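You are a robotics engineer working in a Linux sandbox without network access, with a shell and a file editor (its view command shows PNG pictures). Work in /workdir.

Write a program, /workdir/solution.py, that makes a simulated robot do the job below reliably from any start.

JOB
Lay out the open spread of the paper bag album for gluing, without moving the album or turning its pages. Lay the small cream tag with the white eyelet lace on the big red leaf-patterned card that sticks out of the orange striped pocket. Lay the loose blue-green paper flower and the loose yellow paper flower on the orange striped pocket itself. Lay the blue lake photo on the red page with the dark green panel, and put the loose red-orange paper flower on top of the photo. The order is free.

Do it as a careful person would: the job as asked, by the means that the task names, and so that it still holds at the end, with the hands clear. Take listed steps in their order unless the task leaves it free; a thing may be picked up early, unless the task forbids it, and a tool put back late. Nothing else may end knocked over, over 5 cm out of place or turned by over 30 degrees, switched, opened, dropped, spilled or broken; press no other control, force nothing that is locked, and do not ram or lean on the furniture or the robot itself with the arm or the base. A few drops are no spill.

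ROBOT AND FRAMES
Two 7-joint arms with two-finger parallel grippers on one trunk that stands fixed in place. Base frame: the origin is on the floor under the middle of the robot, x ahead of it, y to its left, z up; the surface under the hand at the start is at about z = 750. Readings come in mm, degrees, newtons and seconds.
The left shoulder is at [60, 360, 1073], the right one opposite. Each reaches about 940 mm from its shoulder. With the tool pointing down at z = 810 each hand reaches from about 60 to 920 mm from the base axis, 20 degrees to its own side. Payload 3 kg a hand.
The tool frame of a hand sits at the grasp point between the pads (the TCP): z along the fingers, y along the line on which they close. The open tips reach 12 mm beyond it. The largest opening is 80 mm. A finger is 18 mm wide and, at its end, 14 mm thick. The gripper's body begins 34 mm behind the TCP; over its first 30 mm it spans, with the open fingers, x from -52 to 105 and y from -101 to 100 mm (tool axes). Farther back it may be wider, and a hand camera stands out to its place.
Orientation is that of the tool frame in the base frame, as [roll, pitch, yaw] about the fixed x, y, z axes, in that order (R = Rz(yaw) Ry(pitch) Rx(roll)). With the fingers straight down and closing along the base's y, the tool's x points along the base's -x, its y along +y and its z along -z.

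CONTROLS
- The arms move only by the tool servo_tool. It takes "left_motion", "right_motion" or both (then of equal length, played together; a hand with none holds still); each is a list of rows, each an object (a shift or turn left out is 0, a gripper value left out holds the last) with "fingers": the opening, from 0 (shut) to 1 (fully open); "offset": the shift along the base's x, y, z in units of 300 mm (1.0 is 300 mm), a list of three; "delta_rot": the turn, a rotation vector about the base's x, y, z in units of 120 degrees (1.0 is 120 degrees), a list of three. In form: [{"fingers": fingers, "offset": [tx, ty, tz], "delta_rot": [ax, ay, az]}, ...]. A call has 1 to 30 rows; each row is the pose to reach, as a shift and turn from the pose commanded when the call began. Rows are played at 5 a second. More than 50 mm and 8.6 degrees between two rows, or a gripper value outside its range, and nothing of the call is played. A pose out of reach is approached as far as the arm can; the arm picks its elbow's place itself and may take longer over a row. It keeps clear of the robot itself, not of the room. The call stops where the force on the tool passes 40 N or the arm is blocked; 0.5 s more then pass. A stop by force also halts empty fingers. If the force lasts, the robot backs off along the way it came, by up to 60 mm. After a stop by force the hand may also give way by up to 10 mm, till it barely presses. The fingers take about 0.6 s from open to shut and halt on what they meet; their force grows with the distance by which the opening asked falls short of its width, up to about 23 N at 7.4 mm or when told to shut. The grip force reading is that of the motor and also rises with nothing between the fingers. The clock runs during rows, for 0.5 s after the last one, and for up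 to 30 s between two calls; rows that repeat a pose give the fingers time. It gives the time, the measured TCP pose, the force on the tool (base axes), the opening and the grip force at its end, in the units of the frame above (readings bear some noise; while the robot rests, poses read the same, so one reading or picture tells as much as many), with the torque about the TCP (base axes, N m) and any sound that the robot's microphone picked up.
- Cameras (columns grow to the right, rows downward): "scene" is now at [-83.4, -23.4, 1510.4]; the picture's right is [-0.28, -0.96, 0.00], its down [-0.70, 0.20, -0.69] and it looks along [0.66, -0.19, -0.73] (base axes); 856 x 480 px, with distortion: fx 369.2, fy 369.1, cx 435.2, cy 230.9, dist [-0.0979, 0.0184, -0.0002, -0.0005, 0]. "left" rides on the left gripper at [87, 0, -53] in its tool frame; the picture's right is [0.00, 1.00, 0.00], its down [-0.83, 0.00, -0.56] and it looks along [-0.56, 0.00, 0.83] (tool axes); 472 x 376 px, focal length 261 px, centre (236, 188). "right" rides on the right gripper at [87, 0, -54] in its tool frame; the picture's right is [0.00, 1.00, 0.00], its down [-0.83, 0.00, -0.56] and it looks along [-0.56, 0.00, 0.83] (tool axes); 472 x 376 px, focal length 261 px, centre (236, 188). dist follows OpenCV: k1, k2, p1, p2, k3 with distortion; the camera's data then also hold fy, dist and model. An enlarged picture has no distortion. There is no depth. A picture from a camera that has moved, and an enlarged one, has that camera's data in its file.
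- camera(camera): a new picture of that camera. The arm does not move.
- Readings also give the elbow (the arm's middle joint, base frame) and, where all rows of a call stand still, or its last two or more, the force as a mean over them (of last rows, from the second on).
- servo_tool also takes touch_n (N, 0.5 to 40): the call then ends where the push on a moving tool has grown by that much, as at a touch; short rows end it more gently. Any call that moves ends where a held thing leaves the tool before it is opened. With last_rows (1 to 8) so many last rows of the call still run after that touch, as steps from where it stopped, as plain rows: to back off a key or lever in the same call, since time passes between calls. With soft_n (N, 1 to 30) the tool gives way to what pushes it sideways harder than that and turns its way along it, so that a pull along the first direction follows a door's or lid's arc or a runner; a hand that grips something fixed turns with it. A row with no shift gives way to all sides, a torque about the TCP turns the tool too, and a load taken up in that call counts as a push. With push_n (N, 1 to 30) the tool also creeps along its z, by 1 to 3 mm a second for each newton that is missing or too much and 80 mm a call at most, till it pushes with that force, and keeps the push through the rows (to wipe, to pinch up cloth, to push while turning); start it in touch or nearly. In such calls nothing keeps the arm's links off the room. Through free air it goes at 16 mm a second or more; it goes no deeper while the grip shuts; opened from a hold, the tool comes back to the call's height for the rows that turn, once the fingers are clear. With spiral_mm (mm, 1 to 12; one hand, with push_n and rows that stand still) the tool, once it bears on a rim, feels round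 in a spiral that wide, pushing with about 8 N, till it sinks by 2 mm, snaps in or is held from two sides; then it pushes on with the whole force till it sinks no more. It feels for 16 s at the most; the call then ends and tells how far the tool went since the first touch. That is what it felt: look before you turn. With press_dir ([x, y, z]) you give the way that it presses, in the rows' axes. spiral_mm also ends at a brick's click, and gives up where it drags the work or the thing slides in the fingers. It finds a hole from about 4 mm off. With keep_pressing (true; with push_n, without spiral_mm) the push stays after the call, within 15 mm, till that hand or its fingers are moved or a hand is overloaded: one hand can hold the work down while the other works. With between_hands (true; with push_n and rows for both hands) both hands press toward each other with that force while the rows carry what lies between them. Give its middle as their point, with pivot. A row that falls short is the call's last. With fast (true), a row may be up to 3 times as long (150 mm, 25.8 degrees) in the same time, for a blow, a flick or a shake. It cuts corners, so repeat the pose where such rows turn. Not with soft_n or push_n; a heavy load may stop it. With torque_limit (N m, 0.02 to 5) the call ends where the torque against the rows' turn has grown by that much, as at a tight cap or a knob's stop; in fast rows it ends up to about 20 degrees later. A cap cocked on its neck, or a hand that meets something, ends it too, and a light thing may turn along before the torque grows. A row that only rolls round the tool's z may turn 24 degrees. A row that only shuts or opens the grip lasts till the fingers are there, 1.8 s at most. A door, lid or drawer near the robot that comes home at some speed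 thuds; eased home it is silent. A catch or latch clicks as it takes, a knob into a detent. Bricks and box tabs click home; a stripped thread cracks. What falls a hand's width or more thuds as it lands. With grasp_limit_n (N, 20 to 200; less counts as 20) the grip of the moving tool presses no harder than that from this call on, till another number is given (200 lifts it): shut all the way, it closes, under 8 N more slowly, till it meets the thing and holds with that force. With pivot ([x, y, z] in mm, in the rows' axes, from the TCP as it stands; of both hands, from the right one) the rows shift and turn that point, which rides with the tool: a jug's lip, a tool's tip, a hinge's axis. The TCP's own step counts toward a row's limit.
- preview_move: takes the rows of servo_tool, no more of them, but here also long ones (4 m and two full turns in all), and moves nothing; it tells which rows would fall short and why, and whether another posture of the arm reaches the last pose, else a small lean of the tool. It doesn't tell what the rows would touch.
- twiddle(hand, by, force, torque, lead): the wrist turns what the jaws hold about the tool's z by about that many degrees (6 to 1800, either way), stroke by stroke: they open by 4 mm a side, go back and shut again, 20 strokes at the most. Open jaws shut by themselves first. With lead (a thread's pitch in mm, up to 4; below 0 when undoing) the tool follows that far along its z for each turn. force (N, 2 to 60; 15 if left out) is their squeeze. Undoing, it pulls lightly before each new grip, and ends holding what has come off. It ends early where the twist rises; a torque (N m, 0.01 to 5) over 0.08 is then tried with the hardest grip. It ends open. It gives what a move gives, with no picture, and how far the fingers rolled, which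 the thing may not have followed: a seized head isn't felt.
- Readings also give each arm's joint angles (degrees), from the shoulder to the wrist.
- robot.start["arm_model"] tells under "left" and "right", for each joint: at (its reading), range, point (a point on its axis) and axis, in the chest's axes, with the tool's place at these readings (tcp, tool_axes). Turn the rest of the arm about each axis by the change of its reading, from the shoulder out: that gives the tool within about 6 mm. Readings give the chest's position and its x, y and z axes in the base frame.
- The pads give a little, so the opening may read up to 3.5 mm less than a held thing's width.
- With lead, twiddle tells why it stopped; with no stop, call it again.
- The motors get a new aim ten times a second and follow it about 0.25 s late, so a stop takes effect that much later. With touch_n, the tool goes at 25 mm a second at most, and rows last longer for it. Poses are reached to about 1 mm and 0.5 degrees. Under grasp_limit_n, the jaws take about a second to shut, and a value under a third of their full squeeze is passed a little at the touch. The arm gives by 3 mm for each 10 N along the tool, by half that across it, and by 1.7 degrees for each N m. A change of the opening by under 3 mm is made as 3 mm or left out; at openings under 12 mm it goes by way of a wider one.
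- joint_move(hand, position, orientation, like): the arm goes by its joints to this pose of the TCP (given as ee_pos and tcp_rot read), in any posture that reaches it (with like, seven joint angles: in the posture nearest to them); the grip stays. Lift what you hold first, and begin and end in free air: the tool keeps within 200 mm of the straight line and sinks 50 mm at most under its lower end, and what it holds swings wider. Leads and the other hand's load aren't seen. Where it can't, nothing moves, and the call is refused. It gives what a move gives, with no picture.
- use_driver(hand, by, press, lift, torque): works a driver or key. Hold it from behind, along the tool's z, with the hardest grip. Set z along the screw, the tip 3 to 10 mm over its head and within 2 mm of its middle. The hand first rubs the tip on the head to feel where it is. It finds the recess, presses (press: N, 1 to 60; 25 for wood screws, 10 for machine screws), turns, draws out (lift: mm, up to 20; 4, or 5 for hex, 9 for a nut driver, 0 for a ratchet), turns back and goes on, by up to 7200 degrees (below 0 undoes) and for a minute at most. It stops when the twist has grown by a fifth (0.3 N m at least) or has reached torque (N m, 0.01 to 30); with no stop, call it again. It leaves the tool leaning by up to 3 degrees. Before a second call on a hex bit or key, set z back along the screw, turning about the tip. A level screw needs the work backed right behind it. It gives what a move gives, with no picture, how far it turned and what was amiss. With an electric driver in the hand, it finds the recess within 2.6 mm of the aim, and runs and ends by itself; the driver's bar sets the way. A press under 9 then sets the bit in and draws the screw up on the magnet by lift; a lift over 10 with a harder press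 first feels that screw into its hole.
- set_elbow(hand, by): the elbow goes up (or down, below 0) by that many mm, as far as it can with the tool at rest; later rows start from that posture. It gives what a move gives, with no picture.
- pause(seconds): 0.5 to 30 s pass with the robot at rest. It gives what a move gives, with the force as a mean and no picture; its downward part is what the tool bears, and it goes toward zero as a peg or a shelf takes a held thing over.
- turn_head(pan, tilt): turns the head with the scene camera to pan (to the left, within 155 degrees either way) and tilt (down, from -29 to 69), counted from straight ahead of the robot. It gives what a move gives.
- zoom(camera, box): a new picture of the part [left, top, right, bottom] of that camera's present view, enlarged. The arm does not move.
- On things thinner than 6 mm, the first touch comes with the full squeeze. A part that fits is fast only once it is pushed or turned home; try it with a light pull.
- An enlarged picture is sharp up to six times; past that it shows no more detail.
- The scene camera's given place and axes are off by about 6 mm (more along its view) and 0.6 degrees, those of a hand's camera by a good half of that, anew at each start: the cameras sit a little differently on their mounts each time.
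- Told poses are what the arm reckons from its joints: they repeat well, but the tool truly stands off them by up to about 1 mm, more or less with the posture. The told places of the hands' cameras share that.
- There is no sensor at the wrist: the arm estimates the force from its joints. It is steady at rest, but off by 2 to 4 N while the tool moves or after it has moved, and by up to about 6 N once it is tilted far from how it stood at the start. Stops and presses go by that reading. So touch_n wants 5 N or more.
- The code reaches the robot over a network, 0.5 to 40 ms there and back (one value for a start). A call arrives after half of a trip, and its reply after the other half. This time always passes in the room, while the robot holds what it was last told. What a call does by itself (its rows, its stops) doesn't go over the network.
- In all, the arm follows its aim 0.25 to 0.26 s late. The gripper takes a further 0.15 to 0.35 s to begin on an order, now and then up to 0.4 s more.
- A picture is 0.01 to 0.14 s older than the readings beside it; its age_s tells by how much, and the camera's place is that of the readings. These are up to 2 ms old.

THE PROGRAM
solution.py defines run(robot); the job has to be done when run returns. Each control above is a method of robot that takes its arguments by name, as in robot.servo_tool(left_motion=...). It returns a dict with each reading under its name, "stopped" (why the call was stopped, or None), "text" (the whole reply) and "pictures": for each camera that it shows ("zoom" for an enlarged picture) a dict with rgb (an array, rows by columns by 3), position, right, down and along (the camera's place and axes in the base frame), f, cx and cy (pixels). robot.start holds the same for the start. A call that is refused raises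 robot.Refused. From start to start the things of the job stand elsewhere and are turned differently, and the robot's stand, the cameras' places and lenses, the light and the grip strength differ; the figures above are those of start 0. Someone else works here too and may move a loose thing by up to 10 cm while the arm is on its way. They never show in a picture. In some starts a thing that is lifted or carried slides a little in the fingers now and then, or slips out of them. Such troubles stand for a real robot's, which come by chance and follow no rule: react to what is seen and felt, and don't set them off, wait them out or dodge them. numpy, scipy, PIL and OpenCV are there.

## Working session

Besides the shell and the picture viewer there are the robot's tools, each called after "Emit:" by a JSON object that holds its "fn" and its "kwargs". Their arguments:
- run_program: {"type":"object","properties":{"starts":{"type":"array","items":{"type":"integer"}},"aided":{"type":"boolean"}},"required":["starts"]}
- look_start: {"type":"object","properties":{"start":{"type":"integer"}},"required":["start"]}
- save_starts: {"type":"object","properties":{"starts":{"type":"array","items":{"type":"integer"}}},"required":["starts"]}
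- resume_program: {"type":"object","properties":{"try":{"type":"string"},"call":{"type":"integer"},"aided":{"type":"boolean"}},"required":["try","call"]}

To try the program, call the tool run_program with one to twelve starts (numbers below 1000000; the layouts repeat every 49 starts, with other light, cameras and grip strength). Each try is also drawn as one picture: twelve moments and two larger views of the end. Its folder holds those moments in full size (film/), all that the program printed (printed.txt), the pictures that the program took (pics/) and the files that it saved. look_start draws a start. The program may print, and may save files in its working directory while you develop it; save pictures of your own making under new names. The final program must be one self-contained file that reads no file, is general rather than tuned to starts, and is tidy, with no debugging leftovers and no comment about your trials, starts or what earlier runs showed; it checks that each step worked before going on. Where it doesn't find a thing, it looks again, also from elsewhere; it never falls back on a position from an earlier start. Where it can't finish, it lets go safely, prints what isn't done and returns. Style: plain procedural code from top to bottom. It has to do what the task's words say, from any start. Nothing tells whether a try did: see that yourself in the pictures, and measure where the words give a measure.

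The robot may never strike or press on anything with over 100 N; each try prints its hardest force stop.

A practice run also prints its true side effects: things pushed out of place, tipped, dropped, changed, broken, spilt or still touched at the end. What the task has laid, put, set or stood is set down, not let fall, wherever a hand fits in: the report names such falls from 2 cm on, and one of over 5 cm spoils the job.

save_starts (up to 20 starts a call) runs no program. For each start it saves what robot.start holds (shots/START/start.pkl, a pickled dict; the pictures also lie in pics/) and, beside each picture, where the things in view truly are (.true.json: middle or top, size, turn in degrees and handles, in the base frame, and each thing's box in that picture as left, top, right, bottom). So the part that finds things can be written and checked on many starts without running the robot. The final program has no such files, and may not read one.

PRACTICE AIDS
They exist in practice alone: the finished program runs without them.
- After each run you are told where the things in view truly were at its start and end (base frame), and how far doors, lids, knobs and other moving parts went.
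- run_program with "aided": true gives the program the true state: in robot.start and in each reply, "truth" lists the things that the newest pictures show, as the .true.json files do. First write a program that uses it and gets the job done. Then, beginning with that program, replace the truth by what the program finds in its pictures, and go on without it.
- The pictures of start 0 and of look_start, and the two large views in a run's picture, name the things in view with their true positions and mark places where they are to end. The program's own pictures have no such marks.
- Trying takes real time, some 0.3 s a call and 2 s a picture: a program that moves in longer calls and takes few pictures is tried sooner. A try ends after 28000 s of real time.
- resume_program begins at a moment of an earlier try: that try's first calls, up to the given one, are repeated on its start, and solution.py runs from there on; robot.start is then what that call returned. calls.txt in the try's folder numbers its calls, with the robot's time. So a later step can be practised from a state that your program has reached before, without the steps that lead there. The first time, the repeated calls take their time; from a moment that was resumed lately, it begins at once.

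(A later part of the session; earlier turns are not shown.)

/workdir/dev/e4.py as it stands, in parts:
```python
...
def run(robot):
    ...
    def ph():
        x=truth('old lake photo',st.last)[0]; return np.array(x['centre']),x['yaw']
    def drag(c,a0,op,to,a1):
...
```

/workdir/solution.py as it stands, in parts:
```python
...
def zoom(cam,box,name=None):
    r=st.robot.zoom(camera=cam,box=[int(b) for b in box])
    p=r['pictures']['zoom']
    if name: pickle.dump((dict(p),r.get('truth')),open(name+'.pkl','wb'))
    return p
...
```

```bash
cd /workdir; grep -n "" runs/010_start0/printed.txt | awk -F: '$1>24' | head -75 | cut -c1-170 | sed 's/old lake photo//' | awk 'NR<4 || NR>=12' | head -48; grep -c . runs/010_start0/calls.txt;  python3 dev/vis.py runs/010_start0 4 380 :8
```

```text
25: t 43.7 [298.4, 18.4, 790.8] [-109.8, -0.2, -90.1] F [0.0, 2.5, 0.7] w 79.9 0.1 J [49, 30, 25, 147, -106, 80, -98] 
26: t 46.3 [344.6, 18.0, 776.5] [-110.3, 0.0, -89.6] F [-1.0, 0.6, -0.3] w 79.9 0.0 J [46, 32, 21, 144, -112, 78, -99] 
27:     [381.0, 18.0, 750.0] yaw 1.0 tilt 0 [750.0, 751.0]  
36: t 52.5 [363.8, 18.2, 811.5] [-110.4, 0.0, -89.6] F [0.6, 1.7, -0.2] w 0.3 22.6 J [44, 25, 21, 146, -112, 73, -103] 
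37:     [411.0, 19.0, 794.0] yaw 1.0 tilt 20 [776.0, 812.0]  
38: t 54.9 [479.8, 79.7, 879.9] [-169.6, 0.1, -90.0] F [2.2, 0.3, 0.0] w 0.3 23.3 J [-14, 14, 45, 140, -38, 25, -206] 
39:     [489.0, 80.0, 830.0] yaw 5.0 tilt 80 [779.0, 881.0]  
40: t 57.0 [537.0, 80.0, 885.8] [-168.8, -0.7, -108.9] F [1.2, 1.1, -0.1] w 0.3 23.5 J [-47, 67, 82, 127, -85, 64, -208] 
41:     [546.0, 76.0, 836.0] yaw -18.0 tilt 79 [786.0, 886.0]  
42: t 58.5 [539.4, 80.7, 885.7] [-168.4, -0.7, -109.4] F [1.1, -0.2, 0.5] w 0.3 23.1 J [-48, 74, 85, 127, -90, 70, -209] 
43:     [549.0, 77.0, 836.0] yaw -19.0 tilt 78 [786.0, 886.0]  
44: t 59.3 [539.4, 80.6, 885.7] [-168.3, -0.7, -109.4] F [1.2, 0.1, 0.5] w 0.3 22.8 J [-48, 74, 85, 127, -90, 70, -209] 
45: t 60.4 [541.9, 80.5, 884.8] [-167.5, -0.7, -109.4] F [1.5, 0.6, 1.0] w 0.3 22.9 J [-47, 70, 83, 127, -88, 66, -208] 
46: t 61.3 [544.7, 81.9, 884.9] [-167.0, -0.6, -109.4] F [0.4, 0.5, 0.7] w 0.3 23.1 J [-48, 73, 84, 127, -91, 68, -208] 
47: t 62.2 [546.4, 82.4, 885.2] [-166.4, -1.1, -109.4] F [0.8, 0.1, 0.8] w 0.3 23.2 J [-48, 73, 84, 127, -91, 68, -208] 
48: t 63.2 [549.1, 82.3, 883.7] [-165.9, -1.1, -109.4] F [1.0, 1.2, 1.3] w 0.3 23.4 J [-48, 68, 82, 127, -89, 62, -208] 
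49: t 64.1 [550.8, 82.0, 884.6] [-165.4, -1.1, -109.4] F [-0.3, 0.1, 2.4] w 0.3 23.5 J [-48, 71, 83, 127, -91, 64, -208] 
50: t 65.2 [555.6, 82.6, 884.6] [-164.5, -1.1, -109.5] F [-0.1, 0.1, 1.4] w 0.3 22.7 J [-48, 68, 81, 127, -90, 61, -208] 
51: t 66.2 [557.9, 83.7, 884.7] [-164.0, -1.0, -109.9] F [-0.8, 0.1, 1.2] w 0.3 22.8 J [-47, 64, 80, 127, -88, 58, -209] 
52: t 67.3 [563.5, 85.7, 884.6] [-162.1, -1.3, -110.0] F [0.5, -0.5, 1.0] w 0.3 23.3 J [-46, 57, 76, 127, -86, 50, -208] 
53: t 68.2 [565.2, 85.9, 884.3] [-161.7, -1.2, -110.5] F [0.4, -0.3, 0.5] w 0.3 22.6 J [-47, 61, 78, 127, -89, 53, -208] 
54: t 69.1 [567.0, 85.3, 884.4] [-161.2, -1.3, -110.5] F [0.8, -0.6, -0.1] w 0.3 23.0 J [-47, 64, 79, 126, -91, 55, -208] 
55: t 70.0 [568.6, 85.7, 884.9] [-160.8, -1.7, -110.6] F [0.6, 0.3, 0.4] w 0.3 23.3 J [-48, 63, 78, 126, -91, 53, -208] 
56: t 71.0 [571.0, 86.7, 885.5] [-160.4, -1.6, -110.5] F [0.9, 0.0, 0.5] w 0.3 22.7 J [-47, 62, 78, 126, -91, 52, -208] 
57: t 71.9 [573.2, 86.4, 885.7] [-159.9, -1.6, -110.5] F [0.3, 0.5, 0.4] w 0.3 22.9 J [-47, 61, 77, 126, -91, 51, -208] 
58: t 72.8 [575.5, 86.8, 886.8] [-159.4, -1.6, -110.6] F [-0.3, 0.8, 0.7] w 0.3 22.9 J [-47, 60, 77, 126, -91, 50, -208] 
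59: t 73.8 [577.0, 87.8, 886.2] [-159.1, -1.9, -111.0] F [-0.3, 0.8, 0.3] w 0.3 23.3 J [-47, 60, 76, 126, -90, 49, -208] 
60: t 74.7 [579.0, 87.0, 886.1] [-158.2, -1.8, -111.5] F [-0.1, 1.6, 0.6] w 0.3 23.2 J [-47, 60, 76, 126, -92, 48, -208] 
61: t 75.6 [579.9, 86.7, 886.1] [-158.2, -1.8, -111.5] F [-0.4, 1.0, 0.0] w 0.3 23.4 J [-45, 56, 74, 126, -89, 44, -208] 
62: t 76.5 [581.9, 86.8, 885.8] [-157.7, -1.8, -112.0] F [-0.3, 1.7, 0.4] w 0.3 22.9 J [-45, 54, 73, 125, -89, 43, -209] 
63: t 77.4 [583.4, 86.2, 885.7] [-157.2, -1.7, -112.0] F [-0.3, 1.8, 0.9] w 0.3 23.1 J [-45, 56, 73, 125, -90, 44, -208] 
64: t 78.4 [585.0, 86.4, 885.8] [-156.7, -1.8, -112.6] F [0.5, 0.9, 0.4] w 0.3 23.1 J [-45, 55, 73, 125, -91, 43, -208] 
65: t 79.3 [585.8, 86.4, 885.6] [-156.7, -1.7, -112.5] F [0.6, 1.0, 0.6] w 0.3 22.5 J [-44, 53, 71, 125, -89, 40, -208] 
66: t 80.2 [587.5, 86.7, 885.9] [-156.2, -2.1, -112.5] F [1.4, 0.7, 0.2] w 0.3 23.1 J [-44, 52, 71, 125, -89, 39, -208] 
67: t 81.1 [588.2, 86.6, 885.2] [-155.7, -2.1, -113.1] F [0.8, -0.1, 0.6] w 0.3 23.0 J [-44, 53, 71, 125, -90, 39, -208] 
68: t 82.1 [590.1, 86.4, 885.1] [-155.2, -2.0, -113.0] F [0.3, 1.0, 0.9] w 0.3 23.2 J [-44, 52, 70, 125, -90, 38, -208] 
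69: t 83.0 [591.2, 86.7, 884.6] [-155.2, -2.0, -113.6] F [0.2, 1.0, 1.3] w 0.3 22.7 J [-43, 51, 69, 125, -89, 37, -209] 
70: t 83.9 [592.0, 86.4, 883.9] [-154.7, -2.0, -113.6] F [-0.2, 1.5, 1.8] w 0.3 23.4 J [-42, 50, 68, 125, -90, 35, -208] 
71: t 84.8 [593.2, 86.5, 883.8] [-154.2, -1.9, -114.1] F [-0.1, 1.3, 0.8] w 0.3 23.3 J [-42, 49, 67, 124, -90, 34, -208] 
72: t 85.8 [594.3, 86.5, 883.5] [-154.2, -1.9, -114.2] F [-0.2, 1.5, 1.1] w 0.3 22.8 J [-42, 50, 67, 124, -90, 34, -208] 
73: t 86.7 [595.7, 86.2, 882.4] [-153.7, -1.8, -114.7] F [-0.2, 1.3, 2.1] w 0.3 23.0 J [-41, 48, 66, 124, -90, 32, -208] 
74: t 87.6 [597.3, 86.0, 882.4] [-153.2, -2.2, -115.2] F [0.1, 1.3, 1.8] w 0.3 22.7 J [-41, 48, 65, 124, -90, 31, -208] 
75: t 88.5 [599.8, 86.0, 882.1] [-152.7, -2.1, -115.7] F [0.1, 1.6, 0.6] w 0.3 23.1 J [-40, 47, 63, 123, -90, 29, -209] 
76: t 89.5 [600.7, 85.3, 881.8] [-152.1, -2.2, -115.7] F [0.6, 0.9, 0.4] w 0.3 22.9 J [-39, 46, 62, 123, -90, 28, -208] 
77: t 90.8 [607.4, 85.7, 878.4] [-150.3, -1.8, -118.1] F [0.5, 1.0, 2.1] w 0.3 22.8 J [-33, 41, 55, 122, -89, 20, -208] 
78: t 91.7 [609.3, 85.1, 877.7] [-149.7, -2.1, -118.6] F [1.2, 1.4, 2.1] w 0.3 22.6 J [-34, 43, 56, 122, -91, 20, -208] 
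79: t 92.6 [611.2, 84.8, 876.3] [-149.2, -2.1, -119.2] F [0.2, 2.4, 2.5] w 0.3 23.2 J [-32, 41, 53, 121, -90, 17, -208] 
80: t 93.5 [613.4, 84.4, 875.3] [-148.7, -1.9, -120.1] F [-0.2, 2.9, 1.1] w 0.3 22.9 J [-30, 40, 50, 121, -90, 15, -208] 
101
```

View /workdir/tmp/s.png

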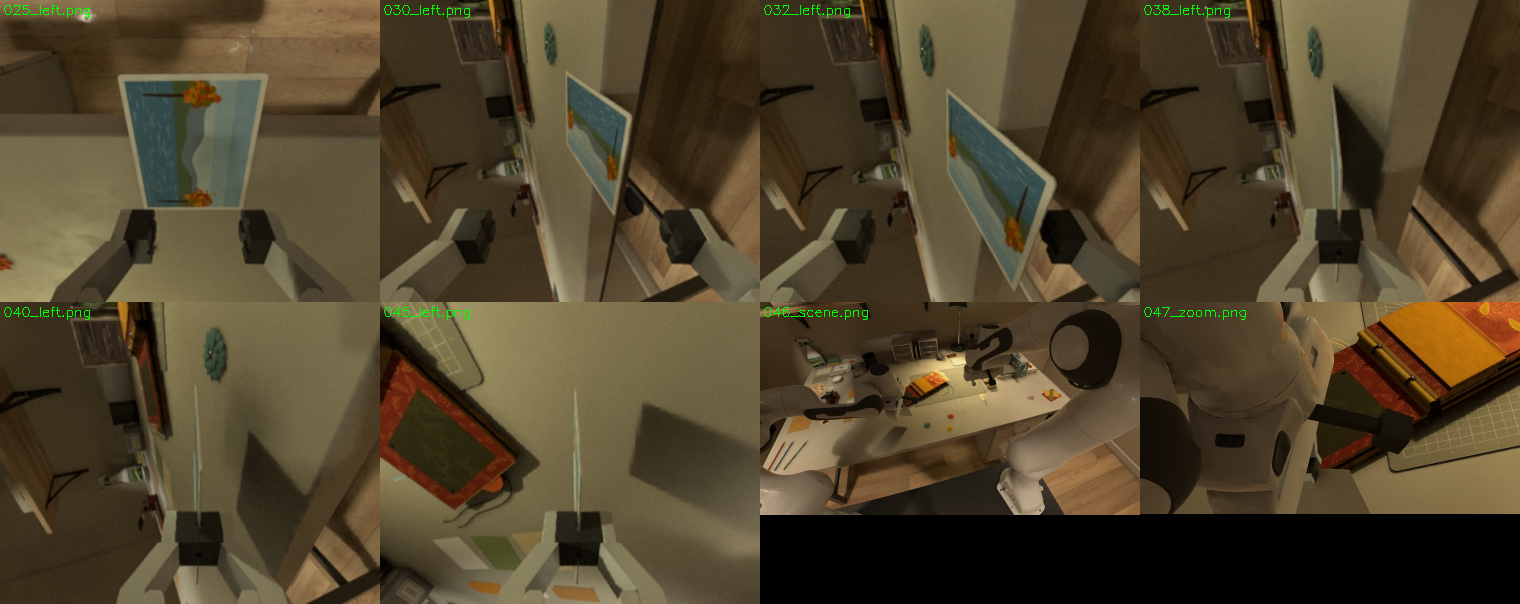

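```bash
cd /workdir; head -22 runs/010_start0/printed.txt | grep photo; cat > dev/p1_motion.py <<'E'
"""Lay out the paper bag album: two flowers on the pocket, the tag on the card, the photo and a flower on the red page."""
import cv2
import numpy as np
from scipy.spatial.transform import Rotation

TABLE = 750.0
TIP = 12.0
UP = np.array([0.0, 0.0, 1.0])
SIDE = {"left": 1, "right": -1}

state = {}


class Trouble(Exception):
    """A step did not work; the caller looks again and decides how to go on."""


# ---------------------------------------------------------------- geometry

def heading(degrees):
    return np.array([np.cos(np.radians(degrees)), np.sin(np.radians(degrees))])


def bearing(vector):
    return float(np.degrees(np.arctan2(vector[1], vector[0])))


def wrap(angle, middle=0.0, period=360.0):
    return (angle - middle + period / 2) % period - period / 2 + middle


def at(xy, z):
    return np.array([xy[0], xy[1], z], float)


def turn(axis, degrees):
    x, y, z = axis
    cross = np.array([[0, -z, y], [z, 0, -x], [-y, x, 0]])
    angle = np.radians(degrees)
    return np.eye(3) + np.sin(angle) * cross + (1 - np.cos(angle)) * cross @ cross


def tool(yaw, lean=0.0, toward=None):
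    """Fingers down with the camera facing along yaw, then tipped by lean so that they point along toward."""
    toward = yaw if toward is None else toward
    return turn(at(heading(toward - 90), 0), lean) @ turn(UP, yaw) @ np.diag([-1.0, 1.0, -1.0])


def flat_tool(toward, pitch):
    """Fingers one above the other, pointing along toward and down by pitch."""
    return tool(toward - 90, 90 - pitch, toward)


# ---------------------------------------------------------------- the arms

def shoulder(hand):
    return np.array(state["robot"].start["arm_model"][hand]["point"][0]) + state["chest"]


def forward(hand, joints):
    """Tool position and axes, and each joint's point and axis, at these joint readings."""
    model = state["robot"].start["arm_model"][hand]
    rotation, shift, points, axes = np.eye(3), state["chest"], [], []
    for angle, zero, point, axis in zip(joints, model["at"], model["point"], model["axis"]):
        points.append(rotation @ point + shift)
        axes.append(rotation @ axis / np.linalg.norm(axis))
        step = turn(axes[-1], angle - zero)
        rotation, shift = step @ rotation, step @ (shift - points[-1]) + points[-1]
    return rotation @ model["tcp"] + shift, rotation @ np.transpose(model["tool_axes"]), np.array(points), np.array(axes)


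def posture(hand, position, rotation, seed=None):
    """Joint angles for a tool pose with the elbow up and well inside the joints' ranges, or None."""
    low, high = np.transpose(state["robot"].start["arm_model"][hand]["range"])
    low, high = low + 6, high - 6
    low[3] = 40
    if seed is None:
        azimuth = bearing(position - shoulder(hand))
        roll = SIDE[hand] * (bearing(rotation[:, 1]) - 90 - azimuth)
        seed = [-SIDE[hand] * azimuth, 30, 0, 110, 0, 40, wrap(roll, -45)]
    joints = np.clip(np.array(seed, float), low, high)
    for _ in range(50):
        tip, axes_now, points, axes = forward(hand, joints)
        error = np.r_[position - tip, 200 * Rotation.from_matrix(rotation @ axes_now.T).as_rotvec()]
        if np.linalg.norm(error) < 1.0:
            return joints
        jacobian = np.vstack([np.cross(axes, tip - points).T, 200 * axes.T])
        weighted = jacobian * [1, 1, 0.1, 1, 1, 1, 1]
        step = np.degrees(weighted.T @ np.linalg.solve(jacobian @ weighted.T + 100 * np.eye(6), error))
        joints = np.clip(joints + step * min(1.0, 15 / np.abs(step).max()), low, high)
    return None


def hand_pose(hand):
    now = state["now"]
    return np.array(now[hand + "_ee_pos"]), Rotation.from_euler("xyz", now[hand + "_tcp_rot"], degrees=True).as_matrix()


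def opening(hand):
    return state["now"][hand + "_gripper_width"]


def servo(hand, poses, settle=0, **options):
    """Play (position, rotation, opening or None) poses as rows; gives the reason for a stop, or None."""
    while poses:
        origin, axes = hand_pose(hand)
        rows = [{"offset": [0.0, 0.0, 0.0]}] * settle
        for position, rotation, width in poses[:30 - settle]:
            spin = Rotation.from_matrix(rotation @ axes.T).as_rotvec(degrees=True)
            rows.append({"offset": ((position - origin) / 300).tolist(), "delta_rot": (spin / 120).tolist()})
            if width is not None:
                rows[-1]["fingers"] = float(np.clip(width / 80, 0, 1))
        poses = poses[30 - settle:]
        state["now"] = state["robot"].servo_tool(**{hand + "_motion": rows}, **options)
        trace(hand)
        if state["now"]["stopped"]:
            return state["now"]["stopped"]
    return None


def track(hand, way, step, swing, width=None):
    """Evenly spaced poses from where the hand is through the (position, rotation) pairs of way."""
    poses = []
    origin, axes = hand_pose(hand)
    for position, rotation in way:
        spin = Rotation.from_matrix(rotation @ axes.T).as_rotvec()
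        count = int(np.ceil(max(np.linalg.norm(position - origin) / step, np.degrees(np.linalg.norm(spin)) / swing, 1)))
        for share in np.arange(1, count + 1) / count:
            poses.append((origin + share * (position - origin), Rotation.from_rotvec(share * spin).as_matrix() @ axes, width))
        origin, axes = position, rotation
    return poses


def move(hand, way, step=30.0, swing=7.0, width=None, **options):
    """Move through way and make sure that the hand got there."""
    stopped = servo(hand, track(hand, way, step, swing, width), **options)
    if stopped:
        raise Trouble(stopped)
    if np.linalg.norm(hand_pose(hand)[0] - way[-1][0]) > 8:
        raise Trouble("the %s hand fell short of its aim" % hand)


def shift(hand, by, step=20.0, **options):
    position, rotation = hand_pose(hand)
    move(hand, [(position + by, rotation)], step, **options)


def set_fingers(hand, width, **options):
    state["now"] = state["robot"].servo_tool(**{hand + "_motion": [{"fingers": width / 80}]}, **options)
    trace(hand)


def feel_down(hand, position, rotation):
    """Sink slowly toward a pose; tells whether something was touched on the way."""
    return bool(servo(hand, track(hand, [(position, rotation)], 2.5, 2.0), touch_n=5))


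def rise(hand, height):
    """Lift the hand straight up, drawing a stretched arm in as it goes."""
    position, rotation = hand_pose(hand)
    if position[2] < height - 5:
        out = position[:2] - shoulder(hand)[:2]
        inward = out / np.linalg.norm(out) * np.clip(np.linalg.norm(out) - 780, 0, 40)
        first = at(position, min(position[2] + 25, height))
        servo(hand, track(hand, [(first, rotation), (at(position[:2] - inward, height), rotation)], 25.0, 7.0))


def fly(hand, position, rotation, seed=None):
    """Take the empty hand through free air to a pose, in a known posture of the arm."""
    joints = posture(hand, position, rotation, seed)
    if joints is None:
        raise Trouble("the %s hand cannot reach %s" % (hand, np.round(position)))
    rise(hand, 900)
    above = at(position, max(position[2], 900))
    try:
        state["now"] = state["robot"].joint_move(
            hand=hand, position=above.tolist(), like=joints.tolist(),
            orientation=Rotation.from_matrix(rotation).as_euler("xyz", degrees=True).tolist())
        trace(hand)
    except state["robot"].Refused:
        move(hand, [(above, rotation)])
    if np.linalg.norm(hand_pose(hand)[0] - position) > 3:
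        move(hand, [(position, rotation)])


def park(hand):
    """Hold the hand high at its own side, out of the cameras' and the other hand's way."""
    position = np.array([400.0, SIDE[hand] * 540.0, 1020.0])
    if np.linalg.norm(hand_pose(hand)[0] - position) > 10:
        fly(hand, position, tool(SIDE[hand] * 25))


def use(hand):
    park("left" if hand == "right" else "right")


E
cat > dev/dbg.py <<'E'
import pickle
def trace(h):
    r=state['now']
    with open('trace.txt','a') as f:
        print(h[0],'t',r['clock'],r[h+'_ee_pos'],r[h+'_tcp_rot'],'F',r[h+'_ft_force'],'w',r[h+'_gripper_width'],r[h+'_gripper_force'],'J',[int(j) for j in r[h+'_joint angles']],(r['stopped'] or '')[:150],[ (k,v) for k,v in r.items() if 'sound' in k or 'hear' in k or 'short' in k] or '',file=f)
        if 'truth' in r:
            print('      ',[(x['name'][-6:],[int(c) for c in x['centre']],x.get('yaw'),x.get('tilt')) for x in r['truth'] if x['name'] in('paper flower','lace tag','old lake photo') and np.linalg.norm(np.array(x['centre'])-r[h+'_ee_pos'])<130],file=f)
E
cat > dev/c1.py <<'E'
def run(robot):
    state.update(robot=robot,now=robot.start,chest=np.array(robot.start['chest position']))
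    data=[]
    park('left'); park('right')
    state['now']=robot.turn_head(pan=0,tilt=48)
    def snap(cam,what):
        r=robot.camera(camera=cam); data.append((what,cam,dict(r['pictures'][cam]))); return r
    r=snap('scene','full'); T=r['truth']; sc=r['pictures']['scene']
    for box in([180,105,460,290],[410,105,690,290]):
        z=robot.zoom(camera='scene',box=box); data.append(('zoom','scene',dict(z['pictures']['zoom'])))
    get=lambda n:[np.array(x['centre']) for x in T if x['name']==n]
    page=get('striped album page')[0]
    for hand in('right','left'):
        use(hand)
        things=[('flower',f) for f in get('paper flower') if (f[1]>0)==(hand=='left')]
        things+=[('tag',(get('lace tag')[0]*2+(get('eyelet lace')+get('lace tag'))[0])/3)] if hand=='right' else [('photo',get('old lake photo')[0])]
        for n,c in things:
            yaw=bearing(c-shoulder(hand))
            fly(hand,at(c[:2]-5*heading(yaw),880),tool(yaw)); snap(hand,n)
        fly(hand,at(page[:2]+[-190,45],1020),tool(0)); snap(hand,'album')
    fly('left',np.array([page[0]-445+40,20,880]),tool(0)); snap('left','edge')
    pickle.dump((data,T),open('data.pkl','wb'))
E
cat dev/p1_motion.py dev/dbg.py dev/c1.py > solution.py
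```

```text
    old lake photo [496.0, 131.0, 750.0] yaw 4.0 tilt 0 [750.0, 751.0]  
    old lake photo [445.0, 24.0, 750.0] yaw 0.0 tilt 0 [750.0, 751.0]  
    old lake photo [382.0, 18.0, 750.0] yaw 1.0 tilt 0 [750.0, 751.0]  
```

Emit:
{"fn": "run_program", "kwargs": {"starts": [1,2,3,5,8,11,12,13,14,18,20,24], "aided": true}}

```text
start 1: the program ran to its end; ended at 37 s after 34 calls; force stops 0; side effects: none; picture: runs/011_start1/film.png
truly, at the start (base frame, mm): paper flower middle [559.0, 253.0, 752.0], turned -42.0 degrees; striped album page middle [860.0, 17.0, 782.0], turned to -0.0 degrees (shut 0.0, open 180.0); lace tag middle [531.0, -368.0, 751.0], turned -160.0 degrees; floral pull-out card middle [904.0, -61.0, 784.0], turned -66.0 degrees; old lake photo middle [577.0, 408.0, 750.0], turned -12.0 degrees; red album page middle [794.0, 163.0, 766.0], turned to 180.5 degrees (shut 0.0, open 180.0); paper flower middle [538.0, -173.0, 752.0], turned 158.0 degrees; paper flower middle [580.0, 164.0, 752.0], turned 120.0 degrees; rubber stamp middle [725.0, -425.0, 764.0], turned -84.0 degrees; eyelet lace middle [482.0, -389.0, 754.0], its own corners [[501.0, -367.0, 759.0], [453.0, -382.0, 754.0], [459.0, -411.0, 755.0], [513.0, -395.0, 757.0]], 72% lying open; rubber stamp middle [785.0, -422.0, 764.0], turned -95.0 degrees; chipboard card middle [745.0, 395.0, 750.0], turned -87.0 degrees; album tie middle [793.0, 281.0, 752.0]; journal card middle [785.0, 180.0, 766.0], turned 114.0 degrees; album tie middle [812.0, 274.0, 752.0]; album cover middle [792.0, 163.0, 756.0], turned to 180.5 degrees (shut 0.0, open 180.0)
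truly, at the end (base frame, mm): paper flower middle [559.0, 253.0, 752.0], turned -42.0 degrees; striped album page middle [860.0, 17.0, 782.0], turned to -0.0 degrees (shut 0.0, open 180.0); lace tag middle [531.0, -368.0, 751.0], turned -160.0 degrees; floral pull-out card middle [904.0, -61.0, 784.0], turned -66.0 degrees; old lake photo middle [577.0, 408.0, 750.0], turned -12.0 degrees; red album page middle [794.0, 163.0, 766.0], turned to 180.5 degrees (shut 0.0, open 180.0); paper flower middle [538.0, -173.0, 752.0], turned 158.0 degrees; paper flower middle [580.0, 164.0, 752.0], turned 120.0 degrees; eyelet lace middle [482.0, -389.0, 754.0], its own corners [[501.0, -367.0, 759.0], [453.0, -382.0, 754.0], [459.0, -411.0, 755.0], [513.0, -395.0, 757.0]], 72% lying open; album cover middle [792.0, 163.0, 756.0], turned to 180.5 degrees (shut 0.0, open 180.0); album tie middle [809.0, -107.0, 753.0]; chipboard offcut middle [542.0, -798.0, 752.0], turned -42.0 degrees; chipboard offcut middle [540.0, -800.0, 750.0], turned -78.0 degrees; embosser crank middle [748.0, -690.0, 867.0], turned to 0.0 degrees (shut 0.0, open 1800.0); chipboard offcut middle [552.0, -808.0, 751.0], turned -112.0 degrees; olive album page middle [857.0, 17.0, 773.0], turned to -0.0 degrees (shut 0.0, open 180.0)
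truly, parts that move: striped album page turns from 0 (shut) to 180 (open) degrees: -0 at the start, -0 to -0 on the way, -0 at the end; red album page turns from 0 (shut) to 180 (open) degrees: 180.5 at the start, 180.5 to 180.5 on the way, 180.5 at the end; album cover turns from 0 (shut) to 180 (open) degrees: 180.5 at the start, 180.5 to 180.5 on the way, 180.5 at the end; embosser crank turns from 0 (shut) to 1800 (open) degrees: 0 at the start, 0 to 0 on the way, 0 at the end; olive album page turns from 0 (shut) to 180 (open) degrees: -0 at the start, -0 to -0 on the way, -0 at the end; embosser pressure plate turns from 0 (shut) to 105 (open) degrees: -0 at the start, -0 to -0 on the way, -0 at the end; brown album page turns from 0 (shut) to 180 (open) degrees: -0 at the start, -0 to -0 on the way, -0 at the end

start 2: the program ran to its end; ended at 33 s after 34 calls; force stops 0; side effects: none; picture: runs/011_start2/film.png
truly, at the start (base frame, mm): paper flower middle [622.0, 61.0, 752.0], turned -69.0 degrees; striped album page middle [810.0, -83.0, 782.0], turned to -0.0 degrees (shut 0.0, open 180.0); lace tag middle [497.0, -121.0, 751.0], turned -108.0 degrees; floral pull-out card middle [854.0, -162.0, 784.0], turned -66.0 degrees; old lake photo middle [426.0, -6.0, 750.0], turned -53.0 degrees; red album page middle [744.0, 63.0, 766.0], turned to 180.5 degrees (shut 0.0, open 180.0); paper flower middle [518.0, -264.0, 752.0], turned -15.0 degrees; paper flower middle [596.0, -87.0, 752.0], turned -55.0 degrees; journal card middle [735.0, 79.0, 766.0], turned 114.0 degrees; album tie middle [743.0, 181.0, 752.0]; album cover middle [742.0, 63.0, 756.0], turned to 180.5 degrees (shut 0.0, open 180.0); album tie middle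 [762.0, 173.0, 752.0]; eyelet lace middle [483.0, -173.0, 754.0], its own corners [[478.0, -144.0, 759.0], [459.0, -191.0, 754.0], [486.0, -204.0, 755.0], [506.0, -152.0, 757.0]], 72% lying open; chipboard card middle [695.0, 295.0, 750.0], turned -87.0 degrees; chipboard card middle [790.0, 300.0, 750.0], turned -94.0 degrees; album tie middle [759.0, -207.0, 753.0]
truly, at the end (base frame, mm): paper flower middle [622.0, 61.0, 752.0], turned -69.0 degrees; striped album page middle [810.0, -83.0, 782.0], turned to -0.0 degrees (shut 0.0, open 180.0); lace tag middle [497.0, -121.0, 751.0], turned -108.0 degrees; floral pull-out card middle [854.0, -162.0, 784.0], turned -66.0 degrees; old lake photo middle [426.0, -6.0, 750.0], turned -53.0 degrees; red album page middle [744.0, 63.0, 766.0], turned to 180.5 degrees (shut 0.0, open 180.0); paper flower middle [518.0, -264.0, 752.0], turned -15.0 degrees; paper flower middle [596.0, -87.0, 752.0], turned -55.0 degrees; eyelet lace middle [483.0, -173.0, 754.0], its own corners [[478.0, -144.0, 759.0], [459.0, -191.0, 754.0], [486.0, -204.0, 755.0], [506.0, -152.0, 757.0]], 72% lying open; journal card middle [735.0, 79.0, 766.0], turned 114.0 degrees; album cover middle [742.0, 63.0, 756.0], turned to 180.5 degrees (shut 0.0, open 180.0); rubber stamp middle [675.0, -525.0, 764.0], turned -84.0 degrees; album tie middle [743.0, 181.0, 752.0]; album tie middle [762.0, 173.0, 752.0]; embosser crank middle [697.0, -790.0, 867.0], turned to 0.0 degrees (shut 0.0, open 1800.0); chipboard card middle [695.0, 295.0, 750.0], turned -87.0 degrees
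truly, parts that move: striped album page turns from 0 (shut) to 180 (open) degrees: -0 at the start, -0 to -0 on the way, -0 at the end; red album page turns from 0 (shut) to 180 (open) degrees: 180.5 at the start, 180.5 to 180.5 on the way, 180.5 at the end; album cover turns from 0 (shut) to 180 (open) degrees: 180.5 at the start, 180.5 to 180.5 on the way, 180.5 at the end; embosser crank turns from 0 (shut) to 1800 (open) degrees: 0 at the start, 0 to 0 on the way, 0 at the end; olive album page turns from 0 (shut) to 180 (open) degrees: -0 at the start, -0 to -0 on the way, -0 at the end; brown album page turns from 0 (shut) to 180 (open) degrees: -0 at the start, -0 to -0 on the way, -0 at the end

start 3: the program ran to its end; ended at 38 s after 34 calls; force stops 0; side effects: none; picture: runs/011_start3/film.png
truly, at the start (base frame, mm): paper flower middle [620.0, 312.0, 752.0], turned 21.0 degrees; striped album page middle [810.0, 17.0, 782.0], turned to -0.0 degrees (shut 0.0, open 180.0); lace tag middle [443.0, -278.0, 751.0], turned 132.0 degrees; floral pull-out card middle [854.0, -61.0, 784.0], turned -66.0 degrees; old lake photo middle [501.0, 514.0, 750.0], turned 39.0 degrees; red album page middle [744.0, 163.0, 766.0], turned to 180.5 degrees (shut 0.0, open 180.0); paper flower middle [594.0, 10.0, 752.0], turned 95.0 degrees; paper flower middle [480.0, 98.0, 752.0], turned 36.0 degrees; album tie middle [759.0, -107.0, 753.0]; eyelet lace middle [405.0, -240.0, 754.0], its own corners [[433.0, -250.0, 759.0], [402.0, -211.0, 754.0], [377.0, -228.0, 755.0], [412.0, -271.0, 757.0]], 72% lying open; album tie middle [778.0, -130.0, 753.0]; grid craft mat middle [809.0, -129.0, 751.0], turned -90.0 degrees; olive album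 page middle [807.0, 17.0, 773.0], turned to -0.0 degrees (shut 0.0, open 180.0); brown album page middle [808.0, 17.0, 764.0], turned to -0.0 degrees (shut 0.0, open 180.0); paper bag album middle [806.0, 20.0, 767.0], turned -66.0 degrees; rubber stamp middle [675.0, -425.0, 764.0], turned -84.0 degrees
truly, at the end (base frame, mm): paper flower middle [620.0, 312.0, 752.0], turned 21.0 degrees; striped album page middle [810.0, 17.0, 782.0], turned to -0.0 degrees (shut 0.0, open 180.0); lace tag middle [443.0, -278.0, 751.0], turned 132.0 degrees; floral pull-out card middle [854.0, -61.0, 784.0], turned -66.0 degrees; old lake photo middle [501.0, 514.0, 750.0], turned 39.0 degrees; red album page middle [744.0, 163.0, 766.0], turned to 180.5 degrees (shut 0.0, open 180.0); paper flower middle [594.0, 10.0, 752.0], turned 95.0 degrees; paper flower middle [480.0, 98.0, 752.0], turned 36.0 degrees; eyelet lace middle [405.0, -240.0, 754.0], its own corners [[433.0, -250.0, 759.0], [402.0, -211.0, 754.0], [377.0, -228.0, 755.0], [412.0, -271.0, 757.0]], 72% lying open; embosser crank middle [698.0, -690.0, 867.0], turned to 0.0 degrees (shut 0.0, open 1800.0); chipboard offcut middle [492.0, -798.0, 752.0], turned -42.0 degrees; chipboard offcut middle [490.0, -800.0, 750.0], turned -78.0 degrees; album cover middle [742.0, 163.0, 756.0], turned to 180.5 degrees (shut 0.0, open 180.0); rubber stamp middle [675.0, -425.0, 764.0], turned -84.0 degrees; chipboard offcut middle [502.0, -808.0, 751.0], turned -112.0 degrees; album tie middle [759.0, -107.0, 753.0]
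truly, parts that move: striped album page turns from 0 (shut) to 180 (open) degrees: -0 at the start, -0 to -0 on the way, -0 at the end; red album page turns from 0 (shut) to 180 (open) degrees: 180.5 at the start, 180.5 to 180.5 on the way, 180.5 at the end; olive album page turns from 0 (shut) to 180 (open) degrees: -0 at the start, -0 to -0 on the way, -0 at the end; brown album page turns from 0 (shut) to 180 (open) degrees: -0 at the start, -0 to -0 on the way, -0 at the end; embosser crank turns from 0 (shut) to 1800 (open) degrees: 0 at the start, 0 to 0 on the way, 0 at the end; album cover turns from 0 (shut) to 180 (open) degrees: 180.5 at the start, 180.5 to 180.5 on the way, 180.5 at the end

start 5: the program ran to its end; ended at 33 s after 34 calls; force stops 0; side effects: none; picture: runs/011_start5/film.png
truly, at the start (base frame, mm): paper flower middle [451.0, 204.0, 752.0], turned -112.0 degrees; striped album page middle [760.0, -33.0, 782.0], turned to -0.0 degrees (shut 0.0, open 180.0); lace tag middle [467.0, -392.0, 751.0], turned -27.0 degrees; floral pull-out card middle [804.0, -112.0, 784.0], turned -66.0 degrees; old lake photo middle [384.0, 7.0, 750.0], turned 54.0 degrees; red album page middle [694.0, 113.0, 766.0], turned to 180.5 degrees (shut 0.0, open 180.0); paper flower middle [514.0, 63.0, 752.0], turned -91.0 degrees; paper flower middle [544.0, -89.0, 752.0], turned 34.0 degrees; journal card middle [685.0, 129.0, 766.0], turned 114.0 degrees; album tie middle [693.0, 231.0, 752.0]; album tie middle [712.0, 223.0, 752.0]; album cover middle [692.0, 113.0, 756.0], turned to 180.5 degrees (shut 0.0, open 180.0); chipboard card middle [645.0, 345.0, 750.0], turned -87.0 degrees; eyelet lace middle [516.0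, -415.0, 754.0], its own corners [[486.0, -415.0, 759.0], [530.0, -441.0, 754.0], [547.0, -417.0, 755.0], [499.0, -388.0, 757.0]], 72% lying open; chipboard card middle [740.0, 350.0, 750.0], turned -94.0 degrees; olive album page middle [757.0, -33.0, 773.0], turned to -0.0 degrees (shut 0.0, open 180.0)
truly, at the end (base frame, mm): paper flower middle [451.0, 204.0, 752.0], turned -112.0 degrees; striped album page middle [760.0, -33.0, 782.0], turned to -0.0 degrees (shut 0.0, open 180.0); lace tag middle [467.0, -392.0, 751.0], turned -27.0 degrees; floral pull-out card middle [804.0, -112.0, 784.0], turned -66.0 degrees; old lake photo middle [384.0, 7.0, 750.0], turned 54.0 degrees; red album page middle [694.0, 113.0, 766.0], turned to 180.5 degrees (shut 0.0, open 180.0); paper flower middle [514.0, 63.0, 752.0], turned -91.0 degrees; paper flower middle [544.0, -89.0, 752.0], turned 34.0 degrees; eyelet lace middle [516.0, -415.0, 754.0], its own corners [[486.0, -415.0, 759.0], [530.0, -441.0, 754.0], [547.0, -417.0, 755.0], [499.0, -388.0, 757.0]], 72% lying open; rubber stamp middle [625.0, -475.0, 764.0], turned -84.0 degrees; embosser crank middle [647.0, -740.0, 867.0], turned to 0.0 degrees (shut 0.0, open 1800.0); journal card middle [685.0, 129.0, 766.0], turned 114.0 degrees; album cover middle [692.0, 113.0, 756.0], turned to 180.5 degrees (shut 0.0, open 180.0); rubber stamp middle [685.0, -472.0, 764.0], turned -95.0 degrees; chipboard offcut middle [442.0, -848.0, 752.0], turned -42.0 degrees; chipboard offcut middle [440.0, -850.0, 750.0], turned -78.0 degrees
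truly, parts that move: striped album page turns from 0 (shut) to 180 (open) degrees: -0 at the start, -0 to -0 on the way, -0 at the end; red album page turns from 0 (shut) to 180 (open) degrees: 180.5 at the start, 180.5 to 180.5 on the way, 180.5 at the end; album cover turns from 0 (shut) to 180 (open) degrees: 180.5 at the start, 180.5 to 180.5 on the way, 180.5 at the end; olive album page turns from 0 (shut) to 180 (open) degrees: -0 at the start, -0 to -0 on the way, -0 at the end; embosser crank turns from 0 (shut) to 1800 (open) degrees: 0 at the start, 0 to 0 on the way, 0 at the end; brown album page turns from 0 (shut) to 180 (open) degrees: -0 at the start, -0 to -0 on the way, -0 at the end

start 8: the program ran to its end; ended at 37 s after 34 calls; force stops 0; side effects: none; picture: runs/011_start8/film.png
truly, at the start (base frame, mm): paper flower middle [436.0, -25.0, 752.0], turned 162.0 degrees; striped album page middle [810.0, -33.0, 782.0], turned to -0.0 degrees (shut 0.0, open 180.0); lace tag middle [442.0, -165.0, 751.0], turned 149.0 degrees; floral pull-out card middle [854.0, -112.0, 784.0], turned -66.0 degrees; old lake photo middle [494.0, 435.0, 750.0], turned -150.0 degrees; red album page middle [744.0, 113.0, 766.0], turned to 180.5 degrees (shut 0.0, open 180.0); paper flower middle [507.0, 34.0, 752.0], turned 162.0 degrees; paper flower middle [434.0, -86.0, 752.0], turned 129.0 degrees; album tie middle [759.0, -157.0, 753.0]; album tie middle [778.0, -180.0, 753.0]; album tie middle [743.0, 231.0, 752.0]; journal card middle [735.0, 129.0, 766.0], turned 114.0 degrees; chipboard card middle [695.0, 345.0, 750.0], turned -87.0 degrees; grid craft mat middle [809.0, -179.0, 751.0], turned -90.0 degrees; eyelet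 lace middle [395.0, -139.0, 754.0], its own corners [[424.0, -140.0, 759.0], [383.0, -112.0, 754.0], [364.0, -135.0, 755.0], [410.0, -167.0, 757.0]], 72% lying open; album tie middle [762.0, 223.0, 752.0]
truly, at the end (base frame, mm): paper flower middle [436.0, -25.0, 752.0], turned 162.0 degrees; striped album page middle [810.0, -33.0, 782.0], turned to -0.0 degrees (shut 0.0, open 180.0); lace tag middle [442.0, -165.0, 751.0], turned 149.0 degrees; floral pull-out card middle [854.0, -112.0, 784.0], turned -66.0 degrees; old lake photo middle [494.0, 435.0, 750.0], turned -150.0 degrees; red album page middle [744.0, 113.0, 766.0], turned to 180.5 degrees (shut 0.0, open 180.0); paper flower middle [507.0, 34.0, 752.0], turned 162.0 degrees; paper flower middle [434.0, -86.0, 752.0], turned 129.0 degrees; eyelet lace middle [395.0, -139.0, 754.0], its own corners [[424.0, -140.0, 759.0], [383.0, -112.0, 754.0], [364.0, -135.0, 755.0], [410.0, -167.0, 757.0]], 72% lying open; journal card middle [735.0, 129.0, 766.0], turned 114.0 degrees; album cover middle [742.0, 113.0, 756.0], turned to 180.5 degrees (shut 0.0, open 180.0); rubber stamp middle [675.0, -475.0, 764.0], turned -84.0 degrees; embosser crank middle [697.0, -740.0, 867.0], turned to 0.0 degrees (shut 0.0, open 1800.0); album tie middle [759.0, -157.0, 753.0]; album tie middle [743.0, 231.0, 752.0]; chipboard offcut middle [492.0, -848.0, 752.0], turned -42.0 degrees
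truly, parts that move: striped album page turns from 0 (shut) to 180 (open) degrees: -0 at the start, -0 to -0 on the way, -0 at the end; red album page turns from 0 (shut) to 180 (open) degrees: 180.5 at the start, 180.5 to 180.5 on the way, 180.5 at the end; olive album page turns from 0 (shut) to 180 (open) degrees: -0 at the start, -0 to -0 on the way, -0 at the end; embosser crank turns from 0 (shut) to 1800 (open) degrees: 0 at the start, 0 to 0 on the way, 0 at the end; album cover turns from 0 (shut) to 180 (open) degrees: 180.5 at the start, 180.5 to 180.5 on the way, 180.5 at the end; brown album page turns from 0 (shut) to 180 (open) degrees: -0 at the start, -0 to -0 on the way, -0 at the end

start 11: the program crashed; ended at 10 s after 9 calls; force stops 0; side effects: none; picture: runs/011_start11/film.png
truly, at the start (base frame, mm): paper flower middle [566.0, 281.0, 752.0], turned 140.0 degrees; striped album page middle [760.0, 17.0, 782.0], turned to -0.0 degrees (shut 0.0, open 180.0); lace tag middle [358.0, -389.0, 751.0], turned 114.0 degrees; floral pull-out card middle [804.0, -62.0, 784.0], turned -66.0 degrees; old lake photo middle [524.0, 380.0, 750.0], turned 3.0 degrees; red album page middle [694.0, 163.0, 766.0], turned to 180.5 degrees (shut 0.0, open 180.0); paper flower middle [437.0, -98.0, 752.0], turned -142.0 degrees; paper flower middle [484.0, 167.0, 752.0], turned -106.0 degrees; album tie middle [709.0, -107.0, 753.0]; eyelet lace middle [334.0, -340.0, 754.0], its own corners [[358.0, -359.0, 759.0], [340.0, -311.0, 754.0], [311.0, -319.0, 755.0], [331.0, -372.0, 757.0]], 72% lying open; album tie middle [728.0, -130.0, 753.0]; rubber stamp middle [625.0, -425.0, 764.0], turned -84.0 degrees; journal card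 middle [685.0, 179.0, 766.0], turned 114.0 degrees; chipboard card middle [645.0, 395.0, 750.0], turned -87.0 degrees; album tie middle [693.0, 281.0, 752.0]; grid craft mat middle [759.0, -129.0, 751.0], turned -90.0 degrees
truly, at the end (base frame, mm): paper flower middle [566.0, 281.0, 752.0], turned 140.0 degrees; striped album page middle [760.0, 17.0, 782.0], turned to -0.0 degrees (shut 0.0, open 180.0); lace tag middle [358.0, -389.0, 751.0], turned 114.0 degrees; floral pull-out card middle [804.0, -62.0, 784.0], turned -66.0 degrees; old lake photo middle [524.0, 380.0, 750.0], turned 3.0 degrees; red album page middle [694.0, 163.0, 766.0], turned to 180.5 degrees (shut 0.0, open 180.0); paper flower middle [437.0, -98.0, 752.0], turned -142.0 degrees; paper flower middle [484.0, 167.0, 752.0], turned -106.0 degrees; eyelet lace middle [334.0, -340.0, 754.0], its own corners [[358.0, -359.0, 759.0], [340.0, -311.0, 754.0], [311.0, -319.0, 755.0], [331.0, -372.0, 757.0]], 72% lying open; album tie middle [709.0, -107.0, 753.0]; album tie middle [728.0, -130.0, 753.0]; grid craft mat middle [759.0, -129.0, 751.0], turned -90.0 degrees; chipboard tag middle [635.0, 530.0, 750.0], turned -2.0 degrees; olive album page middle [757.0, 17.0, 773.0], turned to -0.0 degrees (shut 0.0, open 180.0); colored pencil middle [435.0, 784.0, 753.0], turned -117.0 degrees; brown album page middle [758.0, 17.0, 764.0], turned to -0.0 degrees (shut 0.0, open 180.0)
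truly, parts that move: striped album page turns from 0 (shut) to 180 (open) degrees: -0 at the start, -0 to -0 on the way, -0 at the end; red album page turns from 0 (shut) to 180 (open) degrees: 180.5 at the start, 180.5 to 180.5 on the way, 180.5 at the end; embosser crank turns from 0 (shut) to 1800 (open) degrees: 0 at the start, 0 to 0 on the way, 0 at the end; olive album page turns from 0 (shut) to 180 (open) degrees: -0 at the start, -0 to -0 on the way, -0 at the end; brown album page turns from 0 (shut) to 180 (open) degrees: -0 at the start, -0 to -0 on the way, -0 at the end
Traceback (most recent call last):
  File "solution.py", line 222, in run
    fly(hand,at(c[:2]-5*heading(yaw),880),tool(yaw)); snap(hand,n)
    ~~~^^^^^^^^^^^^^^^^^^^^^^^^^^^^^^^^^^^^^^^^^^^^^
  File "solution.py", line 172, in fly
    raise Trouble("the %s hand cannot reach %s" % (hand, np.round(position)))
<run_path>.Trouble: the right hand cannot reach [ 345. -372.  880.]

start 12: the program ran to its end; ended at 36 s after 34 calls; force stops 0; side effects: none; picture: runs/011_start12/film.png
truly, at the start (base frame, mm): paper flower middle [642.0, 26.0, 752.0], turned -66.0 degrees; striped album page middle [860.0, -33.0, 782.0], turned to -0.0 degrees (shut 0.0, open 180.0); lace tag middle [510.0, -10.0, 751.0], turned 169.0 degrees; floral pull-out card middle [904.0, -112.0, 784.0], turned -66.0 degrees; old lake photo middle [556.0, 457.0, 750.0], turned 23.0 degrees; red album page middle [794.0, 113.0, 766.0], turned to 180.5 degrees (shut 0.0, open 180.0); paper flower middle [495.0, -332.0, 752.0], turned 102.0 degrees; paper flower middle [607.0, 133.0, 752.0], turned -107.0 degrees; chipboard card middle [745.0, 345.0, 750.0], turned -87.0 degrees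; album tie middle [793.0, 231.0, 752.0]; album tie middle [812.0, 223.0, 752.0]; journal card middle [785.0, 129.0, 766.0], turned 114.0 degrees; album cover middle [792.0, 113.0, 756.0], turned to 180.5 degrees (shut 0.0, open 180.0); chipboard tag middle [735.0, 480.0, 750.0], turned -2.0 degrees; eyelet lace middle [456.0, -2.0, 754.0], its own corners [[485.0, 7.0, 759.0], [436.0, 19.0, 754.0], [426.0, -9.0, 755.0], [480.0, -23.0, 757.0]], 72% lying open; chipboard card middle [840.0, 350.0, 750.0], turned -94.0 degrees
truly, at the end (base frame, mm): paper flower middle [642.0, 26.0, 752.0], turned -66.0 degrees; striped album page middle [860.0, -33.0, 782.0], turned to -0.0 degrees (shut 0.0, open 180.0); lace tag middle [510.0, -10.0, 751.0], turned 169.0 degrees; floral pull-out card middle [904.0, -112.0, 784.0], turned -66.0 degrees; old lake photo middle [556.0, 457.0, 750.0], turned 23.0 degrees; red album page middle [794.0, 113.0, 766.0], turned to 180.5 degrees (shut 0.0, open 180.0); paper flower middle [495.0, -332.0, 752.0], turned 102.0 degrees; paper flower middle [607.0, 133.0, 752.0], turned -107.0 degrees; eyelet lace middle [456.0, -2.0, 754.0], its own corners [[485.0, 7.0, 759.0], [436.0, 19.0, 754.0], [426.0, -9.0, 755.0], [480.0, -23.0, 757.0]], 72% lying open; journal card middle [785.0, 129.0, 766.0], turned 114.0 degrees; album cover middle [792.0, 113.0, 756.0], turned to 180.5 degrees (shut 0.0, open 180.0); album tie middle [809.0, -157.0, 753.0]; rubber stamp middle [725.0, -475.0, 764.0], turned -84.0 degrees; olive album page middle [857.0, -33.0, 773.0], turned to -0.0 degrees (shut 0.0, open 180.0); paper bag album middle [856.0, -30.0, 767.0], turned -66.0 degrees; brown album page middle [858.0, -33.0, 764.0], turned to -0.0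 degrees (shut 0.0, open 180.0)
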